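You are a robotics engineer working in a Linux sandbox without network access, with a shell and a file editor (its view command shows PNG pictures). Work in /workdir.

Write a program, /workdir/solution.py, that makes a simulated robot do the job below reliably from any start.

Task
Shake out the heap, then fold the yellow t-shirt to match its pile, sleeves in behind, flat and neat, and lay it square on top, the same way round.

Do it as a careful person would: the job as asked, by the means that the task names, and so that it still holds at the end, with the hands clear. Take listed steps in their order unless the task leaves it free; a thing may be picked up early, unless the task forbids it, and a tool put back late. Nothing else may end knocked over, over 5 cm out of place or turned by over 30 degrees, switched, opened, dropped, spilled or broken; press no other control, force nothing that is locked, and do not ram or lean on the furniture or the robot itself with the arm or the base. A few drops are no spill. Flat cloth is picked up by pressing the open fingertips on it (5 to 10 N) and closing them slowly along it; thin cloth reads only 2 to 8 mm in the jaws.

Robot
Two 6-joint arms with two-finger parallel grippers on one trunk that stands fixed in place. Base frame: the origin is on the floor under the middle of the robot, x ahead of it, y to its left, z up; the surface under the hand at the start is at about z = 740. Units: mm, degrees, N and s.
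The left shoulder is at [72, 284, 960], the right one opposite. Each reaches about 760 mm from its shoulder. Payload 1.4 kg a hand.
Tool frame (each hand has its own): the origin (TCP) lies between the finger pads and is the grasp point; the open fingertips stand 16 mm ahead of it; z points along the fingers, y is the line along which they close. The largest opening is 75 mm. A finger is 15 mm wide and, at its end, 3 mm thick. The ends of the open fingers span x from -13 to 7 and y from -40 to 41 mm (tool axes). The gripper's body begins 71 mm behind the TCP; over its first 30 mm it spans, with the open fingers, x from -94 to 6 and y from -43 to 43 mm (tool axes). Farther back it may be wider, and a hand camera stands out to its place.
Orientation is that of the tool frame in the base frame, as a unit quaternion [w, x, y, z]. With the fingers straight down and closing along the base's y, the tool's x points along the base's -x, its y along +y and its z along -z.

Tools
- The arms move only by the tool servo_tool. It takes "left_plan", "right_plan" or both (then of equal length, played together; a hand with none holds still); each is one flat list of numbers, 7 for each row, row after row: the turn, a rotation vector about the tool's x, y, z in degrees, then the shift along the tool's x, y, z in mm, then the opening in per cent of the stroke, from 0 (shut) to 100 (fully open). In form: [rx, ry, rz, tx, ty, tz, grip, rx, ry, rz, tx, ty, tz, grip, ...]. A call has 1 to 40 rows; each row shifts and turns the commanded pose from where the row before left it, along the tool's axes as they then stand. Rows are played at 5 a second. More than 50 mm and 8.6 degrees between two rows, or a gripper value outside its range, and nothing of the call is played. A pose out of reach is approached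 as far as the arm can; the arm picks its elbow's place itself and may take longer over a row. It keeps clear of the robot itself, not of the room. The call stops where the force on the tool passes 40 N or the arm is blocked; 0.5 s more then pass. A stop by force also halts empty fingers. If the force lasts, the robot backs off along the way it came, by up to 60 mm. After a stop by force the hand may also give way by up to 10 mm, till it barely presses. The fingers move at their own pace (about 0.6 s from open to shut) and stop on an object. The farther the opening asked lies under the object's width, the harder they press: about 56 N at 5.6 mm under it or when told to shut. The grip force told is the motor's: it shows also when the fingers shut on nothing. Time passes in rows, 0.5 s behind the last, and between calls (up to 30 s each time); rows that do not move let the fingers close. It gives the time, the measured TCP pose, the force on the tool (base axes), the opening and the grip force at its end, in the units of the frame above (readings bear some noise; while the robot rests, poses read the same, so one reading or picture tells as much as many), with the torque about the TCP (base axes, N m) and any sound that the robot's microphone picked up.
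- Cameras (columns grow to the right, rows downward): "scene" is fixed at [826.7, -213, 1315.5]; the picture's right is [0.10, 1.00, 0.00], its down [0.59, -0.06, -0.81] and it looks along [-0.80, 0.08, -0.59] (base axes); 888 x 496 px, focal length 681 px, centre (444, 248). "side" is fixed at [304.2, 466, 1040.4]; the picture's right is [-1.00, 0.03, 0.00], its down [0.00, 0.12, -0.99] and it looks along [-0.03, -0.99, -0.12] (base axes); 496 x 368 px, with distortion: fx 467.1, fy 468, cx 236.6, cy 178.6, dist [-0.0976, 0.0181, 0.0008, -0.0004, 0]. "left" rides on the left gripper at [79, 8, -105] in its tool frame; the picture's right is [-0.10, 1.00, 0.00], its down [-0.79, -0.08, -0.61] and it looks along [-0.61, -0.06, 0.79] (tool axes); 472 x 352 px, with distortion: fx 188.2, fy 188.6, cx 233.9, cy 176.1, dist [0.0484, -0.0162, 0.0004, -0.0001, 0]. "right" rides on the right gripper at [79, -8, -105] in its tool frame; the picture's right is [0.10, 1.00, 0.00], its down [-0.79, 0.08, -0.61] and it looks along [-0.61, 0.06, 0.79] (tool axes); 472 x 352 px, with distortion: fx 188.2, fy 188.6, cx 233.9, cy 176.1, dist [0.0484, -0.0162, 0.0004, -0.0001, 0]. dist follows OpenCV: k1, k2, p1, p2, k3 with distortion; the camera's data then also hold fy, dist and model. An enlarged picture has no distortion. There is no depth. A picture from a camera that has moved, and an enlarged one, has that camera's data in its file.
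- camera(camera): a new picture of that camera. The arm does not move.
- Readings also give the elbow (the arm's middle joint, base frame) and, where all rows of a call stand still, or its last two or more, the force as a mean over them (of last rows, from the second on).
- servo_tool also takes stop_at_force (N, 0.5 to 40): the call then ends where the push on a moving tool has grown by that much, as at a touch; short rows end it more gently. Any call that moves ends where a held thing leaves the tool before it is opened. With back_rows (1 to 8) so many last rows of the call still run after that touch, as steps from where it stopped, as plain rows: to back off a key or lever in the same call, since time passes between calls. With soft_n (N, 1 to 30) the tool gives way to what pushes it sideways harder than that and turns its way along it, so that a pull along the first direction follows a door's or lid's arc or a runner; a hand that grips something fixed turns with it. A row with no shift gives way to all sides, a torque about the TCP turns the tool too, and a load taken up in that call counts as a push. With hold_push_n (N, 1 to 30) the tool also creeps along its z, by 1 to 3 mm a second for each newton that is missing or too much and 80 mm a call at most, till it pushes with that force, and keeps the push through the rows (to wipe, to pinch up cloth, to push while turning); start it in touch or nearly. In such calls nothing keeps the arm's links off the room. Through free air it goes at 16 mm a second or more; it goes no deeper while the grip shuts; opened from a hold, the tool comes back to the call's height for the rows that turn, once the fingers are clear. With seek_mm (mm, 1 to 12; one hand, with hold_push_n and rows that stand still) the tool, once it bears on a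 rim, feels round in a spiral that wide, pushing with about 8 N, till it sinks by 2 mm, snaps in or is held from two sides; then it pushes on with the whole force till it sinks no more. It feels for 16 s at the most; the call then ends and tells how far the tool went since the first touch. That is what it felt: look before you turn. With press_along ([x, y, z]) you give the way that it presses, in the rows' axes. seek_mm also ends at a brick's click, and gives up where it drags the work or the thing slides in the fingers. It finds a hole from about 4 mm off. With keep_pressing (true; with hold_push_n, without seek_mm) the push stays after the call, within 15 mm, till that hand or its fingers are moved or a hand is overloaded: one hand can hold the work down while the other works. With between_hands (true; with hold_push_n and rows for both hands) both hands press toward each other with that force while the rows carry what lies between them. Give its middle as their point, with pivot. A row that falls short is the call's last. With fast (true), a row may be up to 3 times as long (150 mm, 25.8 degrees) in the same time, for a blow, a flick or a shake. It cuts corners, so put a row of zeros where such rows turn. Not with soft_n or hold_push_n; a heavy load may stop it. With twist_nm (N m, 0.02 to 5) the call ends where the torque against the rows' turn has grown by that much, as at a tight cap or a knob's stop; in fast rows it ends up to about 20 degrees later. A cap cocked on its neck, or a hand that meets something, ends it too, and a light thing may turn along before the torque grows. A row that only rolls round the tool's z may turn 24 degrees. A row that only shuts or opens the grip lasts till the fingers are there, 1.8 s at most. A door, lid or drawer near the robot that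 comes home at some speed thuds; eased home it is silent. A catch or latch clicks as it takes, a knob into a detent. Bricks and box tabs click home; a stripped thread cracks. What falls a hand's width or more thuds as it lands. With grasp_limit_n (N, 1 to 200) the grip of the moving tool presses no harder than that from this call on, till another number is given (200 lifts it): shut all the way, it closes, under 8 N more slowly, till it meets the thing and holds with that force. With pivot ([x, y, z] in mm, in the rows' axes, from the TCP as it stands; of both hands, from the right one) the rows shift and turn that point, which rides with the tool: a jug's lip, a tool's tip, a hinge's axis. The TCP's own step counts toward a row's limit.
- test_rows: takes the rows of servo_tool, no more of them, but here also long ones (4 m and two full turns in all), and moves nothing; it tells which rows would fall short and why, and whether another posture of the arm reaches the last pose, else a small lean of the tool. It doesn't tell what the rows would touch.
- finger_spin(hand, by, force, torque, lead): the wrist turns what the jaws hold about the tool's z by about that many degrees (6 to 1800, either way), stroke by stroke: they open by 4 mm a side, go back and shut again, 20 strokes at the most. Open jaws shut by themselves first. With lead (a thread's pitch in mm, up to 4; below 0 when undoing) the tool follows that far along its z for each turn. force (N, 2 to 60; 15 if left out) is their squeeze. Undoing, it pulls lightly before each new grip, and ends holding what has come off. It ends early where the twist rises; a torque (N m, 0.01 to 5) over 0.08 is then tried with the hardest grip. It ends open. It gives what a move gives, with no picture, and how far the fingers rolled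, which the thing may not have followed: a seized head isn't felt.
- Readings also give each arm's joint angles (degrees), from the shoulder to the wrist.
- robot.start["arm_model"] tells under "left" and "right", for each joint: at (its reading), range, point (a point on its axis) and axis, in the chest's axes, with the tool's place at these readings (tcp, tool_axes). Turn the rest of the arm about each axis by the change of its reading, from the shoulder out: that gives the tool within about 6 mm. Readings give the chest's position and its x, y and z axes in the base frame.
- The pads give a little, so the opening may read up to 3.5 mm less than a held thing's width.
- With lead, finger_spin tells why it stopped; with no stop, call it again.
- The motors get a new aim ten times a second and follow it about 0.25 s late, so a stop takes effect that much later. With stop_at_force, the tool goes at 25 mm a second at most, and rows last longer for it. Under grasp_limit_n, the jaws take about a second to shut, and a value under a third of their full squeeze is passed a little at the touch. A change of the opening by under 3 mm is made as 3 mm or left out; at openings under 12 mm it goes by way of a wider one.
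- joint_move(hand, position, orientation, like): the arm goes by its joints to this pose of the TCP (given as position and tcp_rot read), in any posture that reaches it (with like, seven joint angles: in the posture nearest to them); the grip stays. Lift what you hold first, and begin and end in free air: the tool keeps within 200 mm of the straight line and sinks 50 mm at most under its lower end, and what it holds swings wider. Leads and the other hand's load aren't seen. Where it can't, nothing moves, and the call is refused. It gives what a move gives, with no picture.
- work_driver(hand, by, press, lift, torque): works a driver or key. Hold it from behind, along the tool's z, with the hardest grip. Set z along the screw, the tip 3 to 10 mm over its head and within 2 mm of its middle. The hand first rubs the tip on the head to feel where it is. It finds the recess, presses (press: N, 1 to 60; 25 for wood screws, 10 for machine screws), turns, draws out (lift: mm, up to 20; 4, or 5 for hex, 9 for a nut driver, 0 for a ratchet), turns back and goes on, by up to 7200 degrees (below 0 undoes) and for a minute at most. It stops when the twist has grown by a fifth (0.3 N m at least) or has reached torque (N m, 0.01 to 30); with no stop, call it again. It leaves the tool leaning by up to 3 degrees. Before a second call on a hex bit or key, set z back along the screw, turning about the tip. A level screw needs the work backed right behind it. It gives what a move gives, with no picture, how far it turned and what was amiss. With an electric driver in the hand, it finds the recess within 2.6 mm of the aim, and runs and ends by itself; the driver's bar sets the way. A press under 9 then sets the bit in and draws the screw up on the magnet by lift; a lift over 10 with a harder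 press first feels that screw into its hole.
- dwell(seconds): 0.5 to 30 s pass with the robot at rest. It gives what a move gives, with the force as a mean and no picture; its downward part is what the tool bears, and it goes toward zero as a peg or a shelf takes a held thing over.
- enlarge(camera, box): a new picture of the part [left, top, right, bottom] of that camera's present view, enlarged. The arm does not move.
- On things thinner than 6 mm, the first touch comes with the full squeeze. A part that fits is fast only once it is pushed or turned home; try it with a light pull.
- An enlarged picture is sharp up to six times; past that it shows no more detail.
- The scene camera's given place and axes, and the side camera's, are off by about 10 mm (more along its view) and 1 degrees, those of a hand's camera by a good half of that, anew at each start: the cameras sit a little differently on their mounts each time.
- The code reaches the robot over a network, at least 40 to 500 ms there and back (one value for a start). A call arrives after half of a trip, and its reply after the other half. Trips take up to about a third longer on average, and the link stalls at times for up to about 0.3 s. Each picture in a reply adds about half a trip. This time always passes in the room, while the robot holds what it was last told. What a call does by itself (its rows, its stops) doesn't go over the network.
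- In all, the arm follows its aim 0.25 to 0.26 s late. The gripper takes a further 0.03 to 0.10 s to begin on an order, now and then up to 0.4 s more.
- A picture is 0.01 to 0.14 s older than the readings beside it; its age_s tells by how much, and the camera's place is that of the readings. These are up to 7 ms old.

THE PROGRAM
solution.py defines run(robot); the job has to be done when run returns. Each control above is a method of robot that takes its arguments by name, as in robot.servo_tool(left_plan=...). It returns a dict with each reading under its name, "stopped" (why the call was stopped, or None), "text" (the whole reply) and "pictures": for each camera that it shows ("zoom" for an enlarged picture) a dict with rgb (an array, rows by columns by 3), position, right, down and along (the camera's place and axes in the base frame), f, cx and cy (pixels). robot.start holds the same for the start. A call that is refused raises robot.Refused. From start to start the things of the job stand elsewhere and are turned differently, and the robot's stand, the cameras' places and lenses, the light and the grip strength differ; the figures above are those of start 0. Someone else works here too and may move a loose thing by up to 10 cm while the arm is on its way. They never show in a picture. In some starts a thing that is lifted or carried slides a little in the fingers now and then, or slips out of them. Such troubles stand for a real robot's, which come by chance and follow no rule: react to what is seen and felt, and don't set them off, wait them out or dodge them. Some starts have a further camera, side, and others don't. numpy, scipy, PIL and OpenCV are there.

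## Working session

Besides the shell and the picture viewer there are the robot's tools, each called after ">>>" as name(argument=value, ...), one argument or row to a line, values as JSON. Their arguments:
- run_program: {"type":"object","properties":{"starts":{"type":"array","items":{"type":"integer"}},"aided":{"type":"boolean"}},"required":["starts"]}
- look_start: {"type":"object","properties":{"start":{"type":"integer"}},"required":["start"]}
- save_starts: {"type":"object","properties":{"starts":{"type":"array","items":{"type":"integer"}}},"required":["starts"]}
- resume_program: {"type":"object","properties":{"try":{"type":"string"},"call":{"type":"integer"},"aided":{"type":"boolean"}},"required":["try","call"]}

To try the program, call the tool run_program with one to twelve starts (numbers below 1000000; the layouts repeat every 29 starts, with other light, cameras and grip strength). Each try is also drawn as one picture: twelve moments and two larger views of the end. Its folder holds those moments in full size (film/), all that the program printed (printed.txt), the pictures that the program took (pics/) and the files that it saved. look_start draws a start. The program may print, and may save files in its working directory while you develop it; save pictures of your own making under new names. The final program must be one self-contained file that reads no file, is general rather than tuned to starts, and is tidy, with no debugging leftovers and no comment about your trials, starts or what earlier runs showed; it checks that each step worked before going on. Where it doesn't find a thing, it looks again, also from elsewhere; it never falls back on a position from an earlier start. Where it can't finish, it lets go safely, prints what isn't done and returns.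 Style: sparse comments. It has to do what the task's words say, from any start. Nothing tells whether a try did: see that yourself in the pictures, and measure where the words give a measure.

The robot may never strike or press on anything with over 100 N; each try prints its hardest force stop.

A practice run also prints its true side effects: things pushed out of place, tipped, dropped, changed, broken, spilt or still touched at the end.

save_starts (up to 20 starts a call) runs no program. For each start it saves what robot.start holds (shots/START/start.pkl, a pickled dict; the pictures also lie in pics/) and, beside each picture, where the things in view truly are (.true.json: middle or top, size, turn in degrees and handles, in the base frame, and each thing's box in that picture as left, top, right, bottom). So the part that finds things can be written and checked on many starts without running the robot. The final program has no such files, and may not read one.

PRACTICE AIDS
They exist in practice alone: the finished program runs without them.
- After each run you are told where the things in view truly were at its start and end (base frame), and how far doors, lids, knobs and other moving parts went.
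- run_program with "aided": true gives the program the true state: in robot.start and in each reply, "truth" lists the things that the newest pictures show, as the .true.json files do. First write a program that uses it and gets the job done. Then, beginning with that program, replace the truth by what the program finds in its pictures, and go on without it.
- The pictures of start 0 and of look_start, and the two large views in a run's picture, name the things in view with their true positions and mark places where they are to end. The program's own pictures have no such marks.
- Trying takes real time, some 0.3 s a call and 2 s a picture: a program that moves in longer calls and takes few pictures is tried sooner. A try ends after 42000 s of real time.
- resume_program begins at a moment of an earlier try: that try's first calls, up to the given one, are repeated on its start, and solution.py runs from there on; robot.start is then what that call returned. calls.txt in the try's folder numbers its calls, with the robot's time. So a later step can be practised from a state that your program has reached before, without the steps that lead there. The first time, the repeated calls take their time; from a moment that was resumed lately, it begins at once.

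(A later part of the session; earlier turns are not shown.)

```bash
cd /workdir/dev; cat p_job.py
```

```text
# ---------------------------------------------------------------- pushing a stack

GYRATION = 77.0
BALANCE = np.array([-10, 8, 0, -8])


def as_complex(xy):
    return xy[0] + 1j * xy[1]


def as_point(z):
    return np.stack([np.real(z), np.imag(z)], -1)


def pushed(middle, collar, size, side, lever, travel):
    """A stack pushed on one side, lever mm left of where it balances: its middle and collar, and the finger's place and way (all complex)."""
    turn = -travel * lever / GYRATION ** 2
    facing = collar * 1j ** side
    middle = middle + travel * np.sinc(turn / 2 / np.pi) * facing * np.exp(1j * (turn / 2 - lever / 370))
    facing = facing * np.exp(1j * turn)
    finger = 1j * (lever * (1 - travel / 700) + BALANCE[side]) - size[1 - side % 2] / 2 - 8 * (side % 2)
    return middle, collar * np.exp(1j * turn), middle + facing * finger, facing


def best_push(pile, goal, mm, degrees, margin):
    """What it costs to bring the pile near goal by at most two pushes, and the first of them; None if it is near enough."""
    pushes = np.array(list(itertools.product(range(4), range(-54, 55, 9), range(30, 230, 15)))).T

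    def miss(middle, collar):
        return (abs(middle - as_complex(goal.middle)) / mm) ** 2 + (np.angle(collar / as_complex(goal.collar), deg=True) / degrees) ** 2

    def outcomes(*place):
        cost = 0.7 + (pushes[2] / 250) ** 2
        for share in (0, 0.5, 1):
            middle, collar, finger, facing = pushed(*place, pile.size, *pushes[:2], share * pushes[2])
            out = finger - as_complex(BASE["right"])
            askew = abs(np.angle(facing / out, deg=True)) > np.interp(abs(out), [560, 700], [100, 45])
            cost = cost + 1e4 * (askew | (abs(out) > 718) | (share * sample(margin, as_point(middle)) < share * 58))
        return middle, collar, cost

    now = as_complex(pile.middle), as_complex(pile.collar)
    middle, collar, cost = outcomes(*now)
    allowed = np.nonzero(cost < 1e4)[0]
    *later, more = outcomes(middle[allowed, None], collar[allowed, None])
    totals = cost[allowed] + np.minimum(miss(middle, collar)[allowed], (more + miss(*later)).min(1))
    return min([(miss(*now), None), *zip(totals, pushes.T[allowed])], key=lambda plan: plan[0])


# ---------------------------------------------------------------- the job

OVER, PLUMP = 17.0, (14.0, -4.0)


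class Job(Hands):
    home, stacked, chance = None, False, np.random.default_rng(0)

    def spot(self, along, inset):
        return self.along * along + self.into * (self.edge + inset)

    def learn_bench(self):
        views = self.calibrate()
        self.note("views", "cal", views)
        top, raised = TopView(views), TopView(views, 30)
        surface = pieces(grown(grown(top.surely_table, -4), 4))[0]
        self.front = front_edge(surface)
        self.into, self.along, self.edge = self.front[:2], left_of(self.front[:2]), self.front[2]
        self.margin = -distances(inside(cv2.convexHull(outline(surface).astype(np.float32))[:, 0]))
        found = [m for m in pieces(raised.cloth, 9000) if (raised.yellow & m).sum() > 0.7 * m.sum()]
        if len(found) < 2:
            raise Failed("the heap and the pile were not both found")
        pile = max(found, key=lambda m: Box(m, self.into).fill + (raised.blue & m).sum() * 1e-3)
        heap = next(m for m in found if m is not pile)
        self.mask, self.middle = heap, GRID[heap].mean(0)
        clutter = ~top.table & (top.quality > 0.2) & (GRID @ self.into > self.edge + 50) & (GRID @ self.along < self.middle @ self.along)
        self.clutter = grown(grown(clutter & ~grown(heap, 45), -6), 6)
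        self.find_pile(GRID[pile].mean(0), None)
        self.home = self.pile

    def find(self, xy, height, collar, other):
        """Measures a folded stack near xy, looking again from elsewhere if it is not well in view."""
        for aside in (0, 0, 90, -180):
            xy = xy + aside * self.along
            try:
                views = self.inspect(xy)
                self.note("views", "find", views)
                box = measure(views, xy, height, collar, other)
            except Failed:
                continue
            self.note("box", box)
            cut_off = len(box.hidden) > 200
            if np.linalg.norm(box.middle - xy) < 70 and min(box.size) > 135 and not cut_off:
                return box
            xy = box.middle + 30 * unit(box.hidden.mean(0) - box.middle) if cut_off else box.middle
        raise Failed("the folded shirts are not to be seen")

    def find_pack(self, xy, collar):
        return self.find(xy, 22, collar, self.pile.mask)

    def map_shirt(self):
        top = TopView(self.views, 4)
        found = pieces(top.cloth & ~grown(self.clutter, 10) & ~grown(self.pile.mask, 14), 9000)
        if found:
            self.mask = min(found, key=lambda m: np.linalg.norm(GRID[m] - self.middle, axis=1).min())
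            self.middle, self.print_up = GRID[self.mask].mean(0), (top.red & self.mask).sum() > 40
            self.cloth = GRID[self.mask & (GRID @ self.into > self.edge + 6)]
        return bool(found)

    def look_at_shirt(self, xy=None):
        self.middle = self.middle if xy is None else xy
        for xy in (self.middle, self.spot(60, 150), self.spot(250, 200)):
            self.views = self.survey(xy)
            self.note("views", "shirt", self.views)
            if self.map_shirt():
                if self.mask.sum() * CELL ** 2 > 55000:
                    align(self.views, self.mask)
                    self.map_shirt()
                self.note("checkpoint")
                return
        raise Failed("the shirt is not to be seen")

    def release(self):
        """Puts down what the hands hold and clears them."""
        held = [h for h in BASE if self.grip[h] < 5 and self.holding(h) and self.target(h)[0][2] > TABLE + 170]
        with suppress(Failed):
            if held:
                self.put_down(held)
        with suppress(Failed):
            self.go(**{h: [(None, None, 60, 2)] for h in BASE})
        for clear in (lambda: self.rise(*BASE), self.clear_left, lambda: self.park("right"), self.clear_left):
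            with suppress(Failed):
                clear()

    def put_down(self, hands):
        self.take_line()
        for free in set(BASE) - set(hands):
            self.park(free)
            self.apart = 0
        rows = [self.line(self.spot(along, 140), height, self.into) for along, height in ((230, 470), (40, 170), (-30, 40))]
        self.go(speed=40, **{h: self.both(rows)[h] for h in hands})

    def attempt(self, step, *arguments):
        """Runs a step, and tells whether it went through; after a failure the hands are clear."""
        try:
            step(*arguments)
            return True
        except Failed as failure:
            self.note("FAILED", failure)
            self.release()
            return False

    # -- the pile

    def find_pile(self, xy, collar):
        self.pile = self.find(xy, self.level + 36 * self.stacked, collar if self.stacked else None, self.mask & (not self.stacked))

    def draw_pile(self, goal, within):
        for _ in range(3):
            if np.linalg.norm(self.pile.middle - goal) < within:
                return
            self.attempt(self.draw, self.pile.middle, goal)
            self.find_pile(goal, self.pile.collar)

    def push_pile(self, goal, mm, degrees):
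        for _ in range(6):
            push = best_push(self.pile, goal, mm, degrees, self.margin)[1]
            if push is None:
                return
            place = as_complex(self.pile.middle), as_complex(self.pile.collar)
            middle, collar, finger, facing = (as_point(z) for z in pushed(*place, self.home.size, *push[:2], np.linspace(0, push[2], 8)))
            self.note("push", push, uv(middle[-1]), 45 - heading(collar[-1]))
            self.attempt(self.shunt, list(zip(finger, facing)), 26 if self.stacked else 13)
            self.find_pile(middle[self.reached], collar[round(0.75 * self.reached)])

    def put_pile_back(self):
        """Pushes the pile home; where it has no room to turn on the way, it is drawn back first."""
        def effort(way):
            drawing = way.any() * (2 + np.linalg.norm(way) / 200 + abs(way @ self.pile.across) / 90)
            return drawing + best_push(self.pile.moved(self.pile.middle + way, 0), self.home, mm, degrees, self.margin)[0]

        ways = [-a * self.along - b * self.into for a in (0, 45, 70, 95, 120) for b in (0, 45, 90)]
        for mm, degrees, allowed in ((22, 14, 0.78), (19, 11, 0.84), (17, 9, 0.92)):
            self.note("checkpoint")
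            way = min((way for way in ways if not way.any() or (self.pile.middle + way) @ self.into > self.edge + 80), key=effort)
            self.note("way", uv(way), effort(way), effort(0 * way))
            self.draw_pile(self.pile.middle + way + 12 * unit(way), 50)
            self.push_pile(self.home, mm, degrees)
            if max(np.linalg.norm(self.pile.middle - self.home.middle) / 50, abs(self.pile.turn_to(self.home)) / 30) < allowed:
                return
        raise Failed("the pile is not back in its place")

    def make_room(self):
        """Pushes the pile along the table, as far as it can be fetched from, if it stands where the shirt has to lie."""
        for shift in np.arange(350 - (GRID[self.pile.mask] @ self.along).min(), 35, -10):
            goal = self.pile.middle + shift * self.along
            if np.linalg.norm(goal - BASE["right"][:2]) < 730 and sample(self.margin, goal[None])[0] > 72:
                return self.push_pile(self.pile.moved(goal, 0), 26, 40)

    # -- shaking out

    def first_free(self, inset, width, room):
        """How far along the table a line across it keeps that much room to the other things."""
        for along in range(-140, 100, 10):
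            if not sample(self.clutter, np.linspace(self.spot(along - room, inset), self.spot(along - room, inset + width), 40)).any():
                return along
        raise Failed("there is no room for the shirt")

    def lane(self):
        """The way of the held edge as the shirt is drawn out: between the pile and the other things, and within reach."""
        wide = np.interp(self.apart, [300, 380], [0, 1])
        along, inset, angle, length = -95 + 25 * wide, 190 - np.clip(self.edge - 340, 10, 65) * wide, 14 - 11 * wide, HEM[1] - 68 * wide
        limit, across = (GRID[self.pile.mask] @ self.along).min() + 15, toward(heading(self.into) - angle)
        first = max(self.first_free(inset - 150, 380, 94), min(along, limit - length - 25))
        for along, depth, spare in itertools.product(np.arange(first, 90, 15), [inset, inset + 18, *np.arange(inset - 20, 120, -20)], (65, 25)):
            end, back = self.spot(along, depth), left_of(across)
            run = np.clip(limit - along, length + 25, length + spare)
            steps = (run, length + 50), (run - 12, length - 50), (length * 0.6, length * 0.42), (50, 28), (0, 6), (-10, 60)
            rows = [self.line(end + back * short, height, across) for short, height in steps]
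            if all(lean_for("left", *row["left"][:2], self.front) is not None for row in rows[:-1]) and self.possible(**self.both(rows)):
                self.note("lane", uv(end), run, self.apart)
                self.middle = end + back * length / 2
                return rows[:-1]
        raise Failed("there is no room to lay the shirt out")

    def lift(self, over, height):
        """Raises what both hands hold; a left hand that stands under the right arm first draws back."""
        self.take_line()
        left, right = (self.target(h)[0] for h in BASE)
        self.apart, shift = max(self.apart, 190), np.r_[(over - (left + right)[:2] / 2) * 0.3, 140]
        low, halfway = (self.line(over - shift[:2], z, unit(self.into + unit((right - left)[:2]))) for z in (70, 280))
        straight = {"left": (left + shift, None, None), "right": (right + shift, None, None)}
        ways = [self.both([first, halfway, self.line(over, height, self.into)]) for first in (straight, low)]
        self.go(speed=55, **max(ways, key=lambda way: min(22, self.room(**way))))

    def shake_and_lay(self, step):
        """Lifts what both hands hold, stretches and shakes it, and draws it out over the table, away from the pile."""
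        over = self.spot(230, np.clip(555 - self.edge, 145, 200))
        self.lift(over, HEM[1] + 40)
        self.stretch(over, HEM[1] + 40, self.into, step)
        self.note("hung", *BASE)
        if not self.holding(*BASE):
            raise Failed("the shirt slipped out of the fingers")
        self.go(speed=140, turn=20, **self.both([self.line(over, HEM[1] + z, self.into) for z in (120, 25, 120, 25, 50)]))
        rows = self.lane()
        self.go(speed=25, **self.both(rows[:1]))
        self.go(speed=42, **self.both(rows[1:]))
        self.note("laid", *BASE)

    def leave_shirt(self):
        across = unit((self.position("right") - self.position("left"))[:2])
        self.let_go(left=np.interp(self.apart, [310, 380], [-0.9, 0]) * unit(left_of(across) + 0.5 * across), right=-0.9 * left_of(across))
        self.clear_left()

    def take_ends(self, way, depth=23, forward=0.0):
        left, right = extreme(self.cloth, -way - forward * self.into, depth), extreme(self.cloth, way, depth)
        self.pinch(left=Grip(left, toward(radial("left", left) + 90), 0, 25), right=Grip(right, way, 0, 45, -40))

    def change_hands(self):
        """Swings the right hand's end of the laid shirt round the left hand's; then each hand takes what the other held."""
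        pivot = self.spot(-30, 50)
        radius = min(self.apart - 25, (GRID[self.pile.mask] @ self.along).min() - 25)
        arc = [at(pivot + radius * toward(heading(self.along) - angle), height) for angle, height in ((72, 60), (50, 110), (28, 90), (12, 40), (4, 8))]
        path = [(p, (10, 0, self.target("right")[1][2]), None) for p in arc]
        self.go(speed=30, left=[(at(pivot, 8), self.upright("left", pivot, self.closing("left")), None)], right=path[:1])
        self.let_go(left=-0.5 * self.into)
        self.clear_left()
        self.go(speed=35, right=path[1:])
        self.let_go(right=-0.5 * self.into)
        self.look_at_shirt(self.spot(140, 150))
        self.take_ends(-self.along, 34, 0.35)

    def open_heap(self, way, turn):
        """Shakes the shirt out by its two ends along way; with turn, once more with the ends in the other hands."""
        self.take_ends(way)
        self.shake_and_lay(50)
        if turn:
            self.change_hands()
            self.shake_and_lay(50)
        self.let_go(left=np.zeros(2), right=-0.4 * self.along)
        self.clear_left()

    def print_faces(self, way):
        red = np.vstack([v.on_plane(np.argwhere((classes(v)[..., 2] > 0.5) & v.clear)[:, ::-1], 25) for v in self.views]) - self.middle
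        red = red[np.linalg.norm(red, axis=1) < 120]
        return len(red) > 15 and np.median(red @ way) > 0

    def take_corners(self, down):
        """Takes the two corners at the end that down points to."""
        far = -left_of(down)
        end = self.cloth[self.cloth @ down > (self.cloth @ down).max() - 130]
        near = from_rim(self.mask, from_rim(self.mask, extreme(end, down - far, 60), -far, 31), down, 17)
        self.pinch(left=Grip(near, down - 0.2 * far), right=Grip(extreme(end, down + far, 28), down + 0.35 * far, 11, 25, -20))

    def take_tips(self):
        """Takes the likeliest pair of tips that the hands reach; a little chance keeps a poor choice from repeating."""
        pairs = sorted(tip_pairs(self.mask, self.along), key=lambda pair: pair[0] + 0.8 * self.chance.random())
        for (_, tips), slant in itertools.product(pairs[:2 if self.middle @ self.into > self.edge + 170 else 4], (1.0, 0.5)):
            left, right = sorted(tips, key=lambda tip: tip @ (self.into - slant * self.along))
            first, second = cap(self.cloth, left, 46), cap(self.cloth, right, 36)
            turn = np.clip(1.3 * wrap(heading(right - left) - heading(self.into)), -45, 80)
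            with suppress(OutOfReach):
                return self.pinch(left=Grip(first, left - first, 0, 90), right=Grip(second, right - second, 11, 60, turn))
        raise OutOfReach("no two tips of the shirt are within reach")

    def lay_again(self, shape):
        """Lifts a heap by its two ends, an open shirt by the end that hung lowest, and a tangled one by two of its tips."""
        hem_first = shape.down @ self.along > 0.8 and shape.misfit(POINTS[:, 1] > 230) < 5
        neck_first = shape.down @ self.along < -0.8 and shape.error < 10 and shape.share > 0.8
        try:
            if shape.share < 0.3:
                return self.open_heap(unit(self.into - self.along), not self.print_faces(-self.along))
            if neck_first and self.print_up:
                return self.open_heap(shape.across, True)
            if hem_first or neck_first:
                self.take_corners(shape.down if hem_first else self.along)
            else:
                self.take_tips()
        except OutOfReach:
            way = self.spot(150, 120) - self.middle
            return self.slide(self.middle, self.middle + unit(way) * np.clip(np.linalg.norm(way), 50, 150), heading(way) + 90, 0)
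        self.shake_and_lay(20)
        self.leave_shirt()

    def flatten(self):
        """Lays the shirt out until it lies flat on its face, with its neck toward the pile."""
        for tries in range(24):
            self.look_at_shirt()
            shape = fit_shirt(self.mask, heading(self.along))
            sleeves = min(self.half_width(shape, sign, 60, 170) for sign in (1, -1))
            self.note("fit", shape.misfit(PART != "sleeve"), sleeves, shape.misfit(POINTS[:, 1] > 230), shape.share, self.print_up, uv(shape.neck), uv(shape.down * 100), shape.error)
            flat = shape.misfit(PART != "sleeve") < 6.5 + tries / 8 and shape.share > 0.88 and sleeves > 165
            if flat and not self.print_up and shape.down @ self.along < -0.8:
                return shape
            self.attempt(self.lay_again, shape)
        raise Failed("the shirt could not be laid out flat")

    # -- folding

    @property
    def crease(self):
        """How far from the shirt's middle a side is turned in; the fold comes out narrower where the arm reaches far."""
        return np.interp(self.edge, [400, 450], [80, 86])

    def half_width(self, shape, sign, top, bottom):
        """How far the cloth reaches out on one side, between two levels below the neck."""
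        across, down = (shape.local(GRID[self.mask]) * [sign, 1]).T
        return np.percentile([across[abs(down - level) < 5].max(initial=0) for level in range(top, bottom, 10)], 70)

    def fold_edge(self, shape, sign, xy, normal, line, arch, rise):
        """Takes the edge at xy and turns it over a line that far from the shirt's middle."""
        self.note("edge", uv(xy), shape.local(xy), line)
        across, down = shape.local(self.pinch(right=Grip(xy, normal, 11, 35, -35))["right"]) * [sign, 1]
        self.note("held at", across, down)
        self.turn_over(sign * shape.across, shape.place((sign * (2 * line - across), down - rise)) + self.shift["right"], arch)

    def drag(self, shape, way, turn, lead):
        """Slides the shirt by a point ahead of its middle and so far to one side that it also turns; gives its new place."""
        self.note("drag", uv(way), turn)
        before, length = self.middle, np.linalg.norm(way)
        per_mm = np.degrees(length / (135 ** 2 + lead ** 2))
        lever = np.clip(turn / per_mm, -90, 90) * abs(unit(way) @ shape.across)
        start = before + unit(way) * lead - left_of(unit(way)) * lever
        spin = rot(UP, lever * per_mm)[:2, :2]
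        self.attempt(self.slide, start, before + way + spin @ (start - before), heading(shape.down), lever * per_mm)
        self.look_at_shirt(before + way)
        return Shape(self.middle + spin @ (shape.neck - before), spin @ shape.down)

    def bring_to_front(self, shape, side):
        """Draws the shirt to the table's front edge, where both hands reach it; side is the one that still lies open."""
        limit = (GRID[self.pile.mask] @ self.along).min()
        least = self.first_free(20, 200, 30) + HEM[1] / 2
        goal = self.spot(np.clip(limit - 225, least, max(least + 45, 115)), 108)
        for _ in range(2):
            way = goal - shape.place((0, HEM[1] / 2))
            if np.linalg.norm(way) > 30:
                shape = refit(self.drag(shape, way, 0.75 * wrap(heading(-self.along) - heading(shape.down) - 3), 70), self.mask, [side])
        return shape

    def fold_side(self, shape, sign, line, first):
        """Turns one side in: first the corner of the hem, then the sleeve, which takes the rest along."""
        corners = 0
        for _ in range(6):
            outward, local = sign * shape.across, shape.local(GRID[self.mask]) * [sign, 1]
            sleeve, skirt = (local[:, 0] > 135) & (local[:, 1] < 215), (local[:, 0] > 112) & (local[:, 1] > 320)
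            overhang = self.edge + 14 - (GRID[self.mask][sleeve | skirt] @ self.into).min(initial=1e4)
            self.note("side", sign, sleeve.sum(), skirt.sum(), overhang, [self.half_width(shape, sign, a, a + 60) for a in (50, 140, 230, 320)], uv(shape.neck), uv(shape.down * 100))
            if overhang > 0:
                shape = refit(self.drag(shape, (overhang + 18) * self.into, 0, 80), self.mask, [sign, -sign] if first else [sign])
                continue
            if skirt.sum() >= 40 and corners < 3:
                corner = extreme(GRID[self.mask][local[:, 1] > 280], outward + 0.8 * shape.down, 28)
                self.attempt(self.fold_edge, shape, sign, corner, unit(outward + 0.25 * shape.down), self.crease - 1 - 7 * corners, 1.0, 18)
                corners += 1
            elif sleeve.sum() >= 60:
                normal = unit(outward - 0.17 * shape.down)
                self.attempt(self.fold_edge, shape, sign, extreme(GRID[self.mask][sleeve], normal, 28), normal, line, 0.8, 8)
            else:
                return shape
            self.look_at_shirt()
            shape = refit(shape, self.mask, [-sign]) if first else shape
        raise Failed("a side of the shirt would not stay folded")

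    def fold_in_half(self, strip):
        """Takes the strip by its shoulders and turns the collar end over onto the hem end."""
        down, far = -strip.collar, strip.across * np.sign(strip.across @ self.into)
        levels = self.cloth @ down
        top, hem = np.percentile(levels, [0.2, 99])
        shoulders, skirt = (np.percentile(self.cloth[abs(levels - level) < 20] @ far, [2, 98]) for level in (top + 60, hem - 60))
        left, right = (from_rim(self.mask, down * (top + 60) + far * side, -down, 13) for side in shoulders + [20, -15])
        held = self.pinch(left=Grip(left + 8 * down, -down, 0, 30, 30), right=Grip(right, -down, 18, 30, 30))
        pull = down * np.clip((self.spot(max(-5, self.first_free(20, 200, 30) + 80), 100) @ down - hem), -100, 0)
        aside = dict(zip(BASE, (skirt - shoulders).mean() + np.array([-2, 8])))
        goals = {h: xy + self.shift[h] + pull + down * (top + hem + OVER - 2 * xy @ down) + far * aside[h] for h, xy in held.items()}
        self.note("half", hem - top, shoulders, skirt, uv(pull), *[(round(xy @ down - top), round(xy @ far)) for xy in held.values()])
        self.turn_over_with_both(down, pull, goals)

    def fold_sides(self, shape):
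        far = np.sign(shape.across @ self.into)
        shape = self.bring_to_front(self.fold_side(shape, -far, self.crease, True), far)
        shape = self.fold_side(shape, far, self.crease + np.clip(self.crease - self.half_width(shape, -far, 60, 200), -9, 9), False)
        self.note("box", Box(self.mask, -shape.down))
        return shape

    def matches(self, pack):
        """Whether the folded shirt is square, as large as those on the pile, and shows its print uncreased in the middle."""
        centred = len(pack.red) > 0.7 * len(self.home.red) and np.linalg.norm(pack.red.mean(0) - pack.middle) < 23
        self.note("pack", pack.fill, pack.size - self.home.size - PLUMP, len(pack.red), uv(pack.red.mean(0) - pack.middle))
        return centred and pack.fill > 0.9 and np.abs(pack.size - self.home.size - PLUMP).max() < 25

    def fold(self):
        """Folds the shirt, and begins anew while it does not match the pile."""
        for rounds_left in (3, 2, 1, 0):
            shape = self.flatten()
            with suppress(Failed):
                shape = self.fold_sides(shape)
                strip = Box(self.mask, shape.down)
                if rounds_left and (strip.fill < 0.92 or abs(strip.size[0] - self.home.size[0] - 6) > 26):
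                    continue
                pack = self.halve(shape)
                if self.matches(pack) or not rounds_left:
                    return pack
        raise Failed("the shirt could not be folded")

    def halve(self, shape):
        for _ in range(3):
            strip = Box(self.mask, -shape.down)
            self.attempt(self.fold_in_half, strip)
            self.look_at_shirt(strip.middle - 90 * strip.collar)
            if Box(self.mask, strip.collar).size[1] < HEM[1] - 60:
                return self.find_pack(self.middle, -strip.collar)
        raise Failed("the shirt could not be folded in half")

    # -- stacking

    def draw_onto(self, pack, pile):
        """Takes the folded shirt by the ends of its fold and draws it up over the pile's collar edge, low so that it stays shut."""
        self.mask, self.cloth = pack.mask, GRID[pack.mask]
        pack = pack.moved(pack.place(0, max(0, 192 - pack.size[1]) / 2), 0)
        near = pack.across * np.sign(pack.across @ -self.into)
        out = {"left": near, "right": -near}
        held = self.pinch(**{h: Grip(extreme(self.cloth, out[h] - pack.collar, 30) - 4 * out[h], 0.15 * out[h] - pack.collar, 10, 20) for h in BASE})
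        local = {h: np.array([pack.across, pack.collar]) @ (held[h] + 5 * out[h] - pack.middle) for h in BASE}
        self.note("held at", local["left"], local["right"])
        rows, travel = [], np.linalg.norm(pile.middle - pack.middle)
        for short, height in ((travel - 12, 10), (215, 53), (160, 74), (110, 88), (60, 92), (24, 66), (4, 32), (-5, 14)):
            box = pack.between(pile, min(1.0, (travel - short) / (travel - 100)))
            box.middle = box.middle + (short - (box.middle - pile.middle) @ pile.collar) * pile.collar
            rows.append(self.pair({h: at(box.place(*local[h]) + self.shift[h], self.level + height) for h in BASE}, pack.turn_to(box)))
        self.go(speed=13, **self.both(rows))
        self.stacked, self.level = True, self.level + 10
        self.note("laid", *BASE)
        self.let_go(**{h: unit(0.4 * out[h] - pile.collar) for h in BASE})
        self.clear_left()

    def beside(self, pack):
        xy = pack.middle - 240 * pack.collar
        xy += self.into * max(0, self.edge + 100 - xy @ self.into)
        return xy + self.along * (240 - (pack.middle - xy) @ pack.collar)

    def stack(self, pack):
        """Both hands are needed to move the folded shirt, so the pile is brought to where both reach."""
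        before = self.pile
        self.find_pile(before.middle, before.collar)
        if np.linalg.norm(self.pile.middle - before.middle) > 30:
            self.home = self.home.moved(self.home.middle + self.pile.middle - before.middle, before.turn_to(self.pile))
        self.draw_pile(self.spot(self.beside(pack) @ self.along + 45, 105), 45)
        self.push_pile(pack.moved(self.beside(pack) + 100 * (self.along + self.into), 0), 130, 12)
        for _ in range(3):
            pack = self.find_pack(pack.middle, pack.collar)
            self.draw_pile(self.beside(pack), 28)
            self.note("checkpoint")
            pack = self.find_pack(pack.middle, pack.collar)
            if max(pack.size) < 250 and np.linalg.norm(pack.middle - self.pile.middle) > 150:
                self.attempt(self.draw_onto, pack, self.pile)
            self.find_pile(self.pile.middle, self.pile.collar)
            if self.stacked:
                break
        if not self.stacked or (self.pile.size - self.home.size - PLUMP).max() > 35:
            raise Failed("the folded shirt does not lie square on its pile")

    def fold_and_stack(self):
        self.learn_bench()
        self.make_room()
        self.stack(self.fold())

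    def work(self):
        for step in (self.fold_and_stack, self.put_pile_back):
            try:
                step()
            except Exception as failure:
                self.note("GAVE UP", failure)
                print("Not done:", failure)
                self.release()
            if self.home is None:
                return


def run(robot):
    Job(robot).work()
```

```bash
cd /workdir/dev; cat p_hands.py
```

```text
# ---------------------------------------------------------------- handling cloth

def tool_axes(closing, tilt=(0.0, 0.0)):
    """Fingers down and closing along a heading, then tilted by a horizontal vector of degrees."""
    return turned(np.r_[-left_of(tilt), 0]) @ rot(UP, closing - 90) @ rot(Y, 180)


SPAN, FLIP = 425.0, 25.0
Grip = namedtuple("Grip", "xy normal scoop tolerance turn", defaults=(0, 30.0, 0.0))
Bite = namedtuple("Bite", "p R opening shift scoop")


class Hands(Rig):
    shift, level = {}, 40.0

    def level_poses(self, hand, p, closings):
        """Poses at p with both fingertips level, for each closing heading and tilt, and how awkward each one is."""
        closing, tilt = (a.ravel() for a in np.meshgrid(closings, np.arange(-64, 65, 4.0), indexing="ij"))
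        R = rot(UP, closing - 90) @ rot(Y, 180 - tilt)
        p = p + np.outer(7.5 * np.abs(np.sin(np.radians(tilt))), UP)
        roll = inverse(hand, p, R)[0][5]
        good = reachable(hand, p, R, self.front) & (slack(hand, p - 20 * UP, R) > 3) & (slack(hand, p + 50 * UP, R) > 3) & (abs(roll) < 104)
        cost = (tilt / 35) ** 2 + (roll / 200) ** 2 + (np.maximum(BEAM + 70 - (p + R @ BULK[0])[:, 0], 0) / 30) ** 2
        return p, R, closing, roll, np.where(good, cost, np.inf)

    def pinch_poses(self, hand, grip):
        """Level poses that close along the grip's normal or near it and leave room to turn."""
        xy = grip.xy + self.front[:2] * max(0, self.front[2] + 18 - grip.xy @ self.front[:2])
        p, R, closing, roll, cost = self.level_poses(hand, at(xy), heading(grip.normal) + np.arange(0, 360, 7.5))
        return p, R, cost + (wrap(closing - heading(grip.normal), 180) / grip.tolerance) ** 2 + (np.maximum(abs(roll - grip.turn) - 105, 0) / 30) ** 2

    def poses_like(self, hand, wanted, first, last):
        """Poses at last whose stance also reaches first, and how far each one is from the wanted axes."""
        stances = np.mgrid[-32:73:8, -48:49:8, -104:105:13].reshape(3, -1)
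        before, R = (axes_of(hand, p, stances) for p in (first, last))
        parts = last + BULK @ np.swapaxes(R, 1, 2)
        grazing = (sample(grown(self.clutter, 35), parts[..., :2]) > 0) & (parts[..., 2] < TABLE + 120)
        good = reachable(hand, first, before, self.front) & reachable(hand, last, R, self.front) & ~grazing.any(1)
        return np.tile(last, (len(R), 1)), R, np.where(good, np.sum((before - wanted) ** 2 * [1, 3, 1], axis=(1, 2)), np.inf)

    def choose_poses(self, options, wish=20):
        """Of each hand's poses, the least awkward ones that keep the arms off the beam and apart, if they can by as much as wished."""
        def rated(hand, cost, p, R):
            return cost + (max(0, 14 - beam_gap(skeleton(hand, p, R))) / 9) ** 2, skeleton(hand, p + 62 * UP, R), (p, R)

        ranked = [[rated(h, cost[k], p[k], R[k]) for k in np.argsort(cost)[:200] if np.isfinite(cost[k])] for h, (p, R, cost) in options.items()]
        best, least = None, np.inf
        for option in sorted(itertools.product(*ranked), key=lambda poses: sum(pose[0] for pose in poses)):
            costs, arms, poses = zip(*option)
            if sum(costs) >= least:
                break
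            room = clearance(arms) if len(arms) > 1 else np.inf
            cost = sum(costs) + (max(0, wish - room) / 16) ** 2
            if room > 20 and cost < least:
                best, least = dict(zip(options, poses)), cost
        if best is None:
            raise OutOfReach("the cloth lies out of reach")
        return best

    def bite(self, p, R, normal, scoop, deeper):
        """How to close on the cloth. The inner fingertip stays and pins it; in a scoop the outer one starts on the table beyond its edge."""
        way = R[:2, 1] * np.sign(R[:2, 1] @ normal + 1e-6)
        plain = Bite(p - np.r_[normal * deeper, 0], R, 26.0, -way * 11 * min(1.0, 2 * way @ normal), False)
        if not scoop:
            return plain
        rims = [min(54, to_rim(grown(self.mask, 4), p[:2], side * way)) for side in (1, -1)]
        if sum(rims) <= 60:
            return Bite(p + np.r_[way * (rims[0] - rims[1]) / 2 - normal * deeper, 0], R, sum(rims) + 10, np.zeros(2), True)
        way, rim = (way, rims[0]) if rims[0] <= rims[1] + 25 * way @ normal else (-way, rims[1])
        if rim > 33:
            return plain
        outer, inner = rim + 4 - deeper, scoop + deeper
        tilted = rot(np.r_[left_of(way), 0], min(8, 13.5 - inner / 2)) @ R
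        return Bite(p + np.r_[way * (outer - inner) / 2, 3], tilted, outer + inner, -way * (outer + inner - 5) / 2, True)

    def approach(self, poses, grips, above):
        paths = {}
        for h, (p, stance) in poses.items():
            now, hover = self.target(h)[0], 90 if h == "right" else max(above, 55)
            lifted, over = (np.r_[now[:2], max(now[2], p[2] + hover)], None, None), (p + hover * UP, stance, grips[h])
            paths[h] = [lifted, over if h == "right" else lifted, over, (p + above * UP, None, None)]
        self.go(speed=75, turn=16, **paths)

    def aim(self, hand, p, height):
        """The command that brings the hovering hand over p, by its own camera and its tracking error."""
        self.shift[hand], agreement = misplacement(self.view(hand), self.mask, self.pile.mask, p[:2], height)
        self.note("aim", hand, uv(self.shift[hand]), agreement, self.lag(hand))
        if agreement < 0.6:
            raise Failed("the cloth is not where it was seen")
        return p + np.r_[self.shift[hand] - self.lag(hand)[:2], 0]

    def depth(self, hand, p, extra):
        """How far below a surface the hand is commanded so as to press on it: the arm is softer the farther it reaches."""
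        return np.interp(np.linalg.norm((p - BASE[hand])[:2]), [220, 350, 700], [4, 9 + extra, 24 + extra])

    def pressing(self, hand, p, depth):
        """The command that presses at p; a stretched arm would slide outward."""
        out = (p - BASE[hand])[:2]
        return p - np.r_[unit(out) * min(19, depth * np.interp(np.linalg.norm(out), [420, 560, 700], [0.1, 0.5, 0.62])), depth]

    def press(self, points, extra=0.0):
        """Sets the fingertips down until the soft arm gives way, and tells how deep each hand is then commanded."""
        depth = {h: self.depth(h, p, extra) for h, p in points.items()}
        paths = {h: [(p + 8 * UP, None, None), (self.pressing(h, p, depth[h]), None, None, 3)] for h, p in points.items()}
        for _ in range(4):
            self.go(speed=18, **paths)
            short = [h for h in points if self.lag(h)[2] < min(11, self.depth(h, points[h], 0) + 3) and self.force(h)[2] < 12]
            if not short:
                break
            depth.update({h: 1.2 * depth[h] + 4 for h in short})
            paths = {h: [(self.pressing(h, p, depth[h]), None, None, 2)] for h, p in points.items()}
        return depth

    def pinch(self, **grips):
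        """Takes the cloth at its edge and tells which mapped points the hands hold. A hand that misses bites deeper."""
        chosen, empty = self.choose_poses({h: self.pinch_poses(h, grip) for h, grip in grips.items()}, 40), list(grips)
        for deeper in (0, 7, 12):
            self.close_on({h: self.bite(*chosen[h], unit(grips[h].normal), grips[h].scoop * (deeper < 10), deeper) for h in empty})
            if not deeper:
                untouched = dict(self.shift)
            empty = [h for h in grips if self.opening(h) < 1.5]
            if not empty:
                held, self.shift = {h: self.position(h)[:2] - self.shift[h] for h in grips}, untouched
                return held
        raise Failed("the fingers did not catch the cloth")

    def close_on(self, bites):
        width = {h: b.opening / 0.75 for h, b in bites.items()}
        meet = {h: np.r_[b.shift, 0] for h, b in bites.items()}
        camera = min((b.R @ BULK[0])[2] for b in bites.values())
        self.approach({h: (b.p, stance_of(h, b.p, b.R)) for h, b in bites.items()}, width, np.clip(85 - camera, 34, 70))
        points = {h: self.aim(h, b.p, 8 if b.scoop else 3) for h, b in bites.items()}
        depth = self.press(points, 3)
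        self.note("pressed", *points)
        lead = {h: b.scoop * abs(left_of((b.p - BASE[h])[:2]) @ unit(b.shift) / 600) ** 2 for h, b in bites.items()}
        steps = ((0.35, 0.6, 0), (0.7, 1, 2), (1, 0.8, 0), (1, 0.3, 3))
        self.go(**{h: [(self.pressing(h, p + meet[h] * (k + ahead * lead[h]), depth[h] + sink), None, width[h] * max(0, 1 - 1.2 * k))
                       for k, ahead, sink in steps] for h, p in points.items()})
        self.note("closed", *points)
        self.go(**{h: [(p + meet[h] + 12 * UP, None, 0)] for h, p in points.items()})
        self.note("pinched", *points)

    def holding(self, *hands):
        return all(self.opening(h) > 0.6 for h in hands)

    def tilted(self, hand, p, tilt, turn=0.0):
        """The stance at p that keeps the present closing heading, turned, and tilts the fingers."""
        return stance_of(hand, p, tool_axes(self.closing(hand) + turn, tilt))

    def let_go(self, width=36, **away):
        """Opens a little and draws the fingers off, each hand its given way, and up."""
        steps = ((2, 0, 0.6), (6, 0, 1), (22, 3, 1), (32, 20, 1), (34, 70, 1))
        self.go(**{h: [(self.target(h)[0] + np.r_[way * a, b], None, width * c) for a, b, c in steps] for h, way in away.items()})

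    def closing(self, hand):
        R = axes_of(hand, *self.target(hand))
        upright = turned(np.degrees(np.arccos(-R[2, 2])) * unit(np.cross(R[:, 2], -UP))) @ R
        return heading(upright[:2, 1])

    def upright(self, hand, p, closing, most=20):
        """A stance with the fingers down; the left hand leans away from the right arm when it comes near."""
        stance = stance_of(hand, p, tool_axes(closing))
        if hand == "right":
            return stance
        return 30, np.interp(p[:2] @ self.along, [-40, 100], [-25, 0]), np.clip(stance[2], -30, most)

    def pair(self, points, turn):
        """Poses for both hands close together, leaning apart as far as they must."""
        inward = unit((points["left"] - points["right"])[:2])
        for lean in range(0, 40, 4):
            stances = {"left": np.add(self.upright("left", points["left"], self.closing("left") + turn, 100), (lean, 0, 0)),
                       "right": self.tilted("right", points["right"], inward * lean, turn)}
            poses = {h: within_reach(h, points[h], stances[h], self.front) for h in BASE}
            if clearance([skeleton(h, p, axes_of(h, p, stance)) for h, (p, stance) in poses.items()]) > 16:
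                break
        return {h: (*pose, None) for h, pose in poses.items()}

    def take_line(self):
        """Notes how far apart the hands hold the cloth and how they stand to the line between them."""
        line = (self.position("right") - self.position("left"))[:2]
        self.apart = np.linalg.norm(line)
        self.twist = {h: self.closing(h) - heading(line) for h in BASE}

    def line(self, middle, height, across):
        """Both hands holding the cloth along across, which points from the left hand to the right."""
        points = {h: at(middle + side * across * self.apart / 2, height) for h, side in zip(BASE, (-1, 1))}
        return {h: (p, self.upright(h, p, heading(across) + self.twist[h]), None) for h, p in points.items()}

    def both(self, rows):
        return {h: [row[h] for row in rows] for h in BASE}

    def stretch(self, middle, height, across, step):
        """Draws the hands apart until the cloth holds them back."""
        while self.apart < SPAN:
            self.apart = min(self.apart + step, SPAN)
            self.go(**self.both([self.line(middle, height, across)]))
            span = np.linalg.norm(self.position("left") - self.position("right"))
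            self.note("stretch", self.apart, span)
            if np.linalg.norm(self.target("left")[0] - self.target("right")[0]) > span + 16 or not self.holding(*BASE):
                self.apart = span + 2
                break

    def clear_left(self):
        p = self.target("left")[0]
        self.go(speed=90, turn=18, left=[(0.5 * (p + PARKED["left"]) + 30 * UP, (25, 0, 0), None), (PARKED["left"], (10, 0, 0), 100)])

    def turn_over(self, outward, goal, arch, floor=13):
        """Carries the edge in the right hand over to goal in an arch, turning the hand as the cloth turns."""
        start = self.position("right")[:2]
        turn = np.clip(-2 * wrap(self.closing("right") - heading(outward), 180), -60, 60)
        height = arch * np.linalg.norm(goal - start) / 2
        points = [at(start + (goal - start) * (1 - np.cos(a)) / 2, floor + max(0, height - floor + 3) * np.sin(a)) for a in np.radians([40, 70, 100, 130, 160, 180])]
        self.go(speed=35, turn=14, right=[(p, self.tilted("right", p, outward * 40 * k, turn * k), None) for p, k in zip(points, (0.1, 0.3, 0.55, 0.8, 1, 1))])
        self.note("folded", "right")
        self.let_go(right=-outward)

    def turn_over_with_both(self, down, pull, goals):
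        """Lifts the edge in both hands, draws the cloth back by pull, and carries the edge over to the goals."""
        flip = rot(np.r_[left_of(down), 0], FLIP)
        ends = self.choose_poses({h: self.poses_like(h, flip @ axes_of(h, *self.target(h)), at(goals[h], 20), at(goals[h] + 62 * down, 40)) for h in BASE})
        paths = {}
        for h, (end, R) in ends.items():
            start, stance = self.position(h)[:2] + pull, self.target(h)[1]
            way, change = goals[h] - start, stance_of(h, end, R) - stance
            sag = np.interp(np.linalg.norm(start + way / 2 - BASE[h][:2]), [580, 675], [0, 20])
            paths[h] = [(at(start + 16 * down - back, 62 + sag), None, None) for back in (pull, 0)]
            for a in np.radians([65, 95, 125, 150, 168, 180]):
                share = (1 - np.cos(a)) / 2
                paths[h].append((at(start + way * share, 20 + (0.37 * way @ down - 20 + sag) * np.sin(a)), stance + change * share, None))
        self.go(speed=32, **paths)
        self.note("halved", *BASE)
        self.let_go(26, left=1.8 * down, right=1.8 * down)
        self.clear_left()

    def slide(self, start, goal, closing, turn, height=4.0, extra=3.0):
        """Presses the open fingertips on cloth and slides it over the table, turning it."""
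        closings = np.arange(0, 360, 5.0)
        steps = [self.level_poses("right", at(start + (goal - start) * k, height), closings + turn * k) for k in np.linspace(0, 1, 7)]
        costs = np.array([cost.reshape(len(closings), -1) for *_, cost in steps])
        rolls = np.take_along_axis(np.array([step[3] for step in steps]).reshape(costs.shape), costs.argmin(2)[..., None], 2)[..., 0]
        totals = costs.min(2).sum(0) + (wrap(closings - closing, 180) / 15) ** 2 + np.where(np.abs(np.diff(rolls, axis=0)).max(0) > 90, np.inf, 0)
        if np.isinf(totals.min()):
            raise OutOfReach("the cloth cannot be slid that far")
        picks = totals.argmin() * costs.shape[2] + costs[:, totals.argmin()].argmin(1)
        poses = [(p[k], stance_of("right", p[k], R[k])) for (p, R, *_), k in zip(steps, picks)]
        self.approach({"right": poses[0]}, {"right": 100}, 30)
        lag = self.lag("right") * [1, 1, 0]
        depth = self.press({"right": poses[0][0] - lag}, extra)["right"]
        self.note("pressed", "right")
        depths = depth * np.array([self.depth("right", p, extra) for p, _ in poses]) / self.depth("right", poses[0][0], extra)
        self.go(speed=22, turn=8, right=[(self.pressing("right", p, d), stance, None) for (p, stance), d in zip(poses[1:], depths[1:])])
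        self.go(right=[(self.target("right")[0] + np.r_[goal - self.position("right")[:2], 0], None, None)])
        self.note("slid", "right")
        self.go(right=[(at(goal, height + 15), None, None), (at(goal, height + 90), None, None)])

    def rise(self, *hands):
        low = [h for h in hands if self.target(h)[0][2] < TABLE + 110]
        if low:
            self.go(**{h: [(at(self.target(h)[0], 150), None, None)] for h in low})

    def draw(self, start, goal):
        """Draws the pile by the flat of a finger, set short of its middle to keep the hand's body off it, and feels its height."""
        out = start - BASE["right"][:2]
        p, way = at(start - unit(out) * np.clip(np.linalg.norm(out) - 705, 32, 50), self.level), np.r_[goal - start, 0]
        self.rise("right")
        self.go(right=[(p + 80 * UP, (58, 0, 90), 0), (p + 20 * UP, None, None)])
        self.press({"right": p}, 18)
        self.note("on pile", "right")
        end = self.position("right") + way + 6 * UP
        self.go(speed=16, right=[(self.target("right")[0] + way, None, None)])
        self.go(speed=16, right=[(self.target("right")[0] + (end - self.position("right")) * [1, 1, 0], None, None)])
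        self.note("drawn", "right")
        self.go(right=[(end + 12 * UP, None, None), (end + 110 * UP, (30, 0, 45), 100)])
        self.level = end[2] - TABLE

    def shunt(self, points, most):
        """Pushes with the shut fingertips through points with the way they face, leaning sideways by most degrees, and backs off."""
        roll = np.copysign(90, np.mean([wrap(heading(facing) - radial("right", xy)) for xy, facing in points]))

        def pose(xy, facing, short, height):
            reach = np.linalg.norm(xy - BASE["right"][:2])
            side = np.interp(reach, [520, 680], [26, 3]) * np.sin(np.radians(heading(facing) - radial("right", xy)))
            return at(xy - short * facing, height), (np.interp(reach, [450, 700], [32, 58]), np.clip(side, -most, most), roll), 0

        self.reached = 0
        self.rise("right")
        self.go(right=[pose(*points[0], 50, 130), pose(*points[0], 42, 36)])
        self.go(speed=16, right=[pose(*points[0], 38, 14), pose(*points[0], 26, 9)])
        self.note("behind", "right")
        points = [(xy - self.lag("right")[:2], facing) for xy, facing in points]
        with suppress(Stopped):
            for k in range(0, len(points), 2):
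                height = 6.5 - 0.9 * self.lag("right")[2]
                self.go(speed=14, turn=5, guard=14, right=[pose(*point, 0, height) for point in points[k:k + 2]])
                self.note("pushing", "right")
        self.note("pushed", "right")
        self.reached = np.argmin([np.linalg.norm(xy - self.position("right")[:2]) for xy, _ in points])
        self.go(right=[pose(self.target("right")[0][:2], points[self.reached][1], *back) for back in ((30, 12), (60, 60), (80, 150))])

    def survey(self, xy, near=-190, far=170):
        """Views from above of the table around xy."""
        head, radius = radial("right", xy), np.linalg.norm(xy - BASE["right"][:2])
        radii = np.clip(np.linspace(radius + near + 30, radius + far - 110, 3 if far - near > 300 else 2), 220, 500)
        self.rise("right")
        return [self.look("right", polar("right", head, r, 1000), (0, 0, 0)) for r in radii]

    def inspect(self, xy):
        """Two views of a small thing, from its left and from its right."""
        distance = np.linalg.norm(xy - BASE["right"][:2])
        radius, spread = np.interp(distance, [270, 460, 790], [190, 370, 540]), np.degrees(58 / distance)
        self.rise("right")
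        return [self.look("right", polar("right", radial("right", xy) + side * spread, radius, 1000), (0, 0, 0)) for side in (-1, 1)]

    def note(self, *what):
        pass
```

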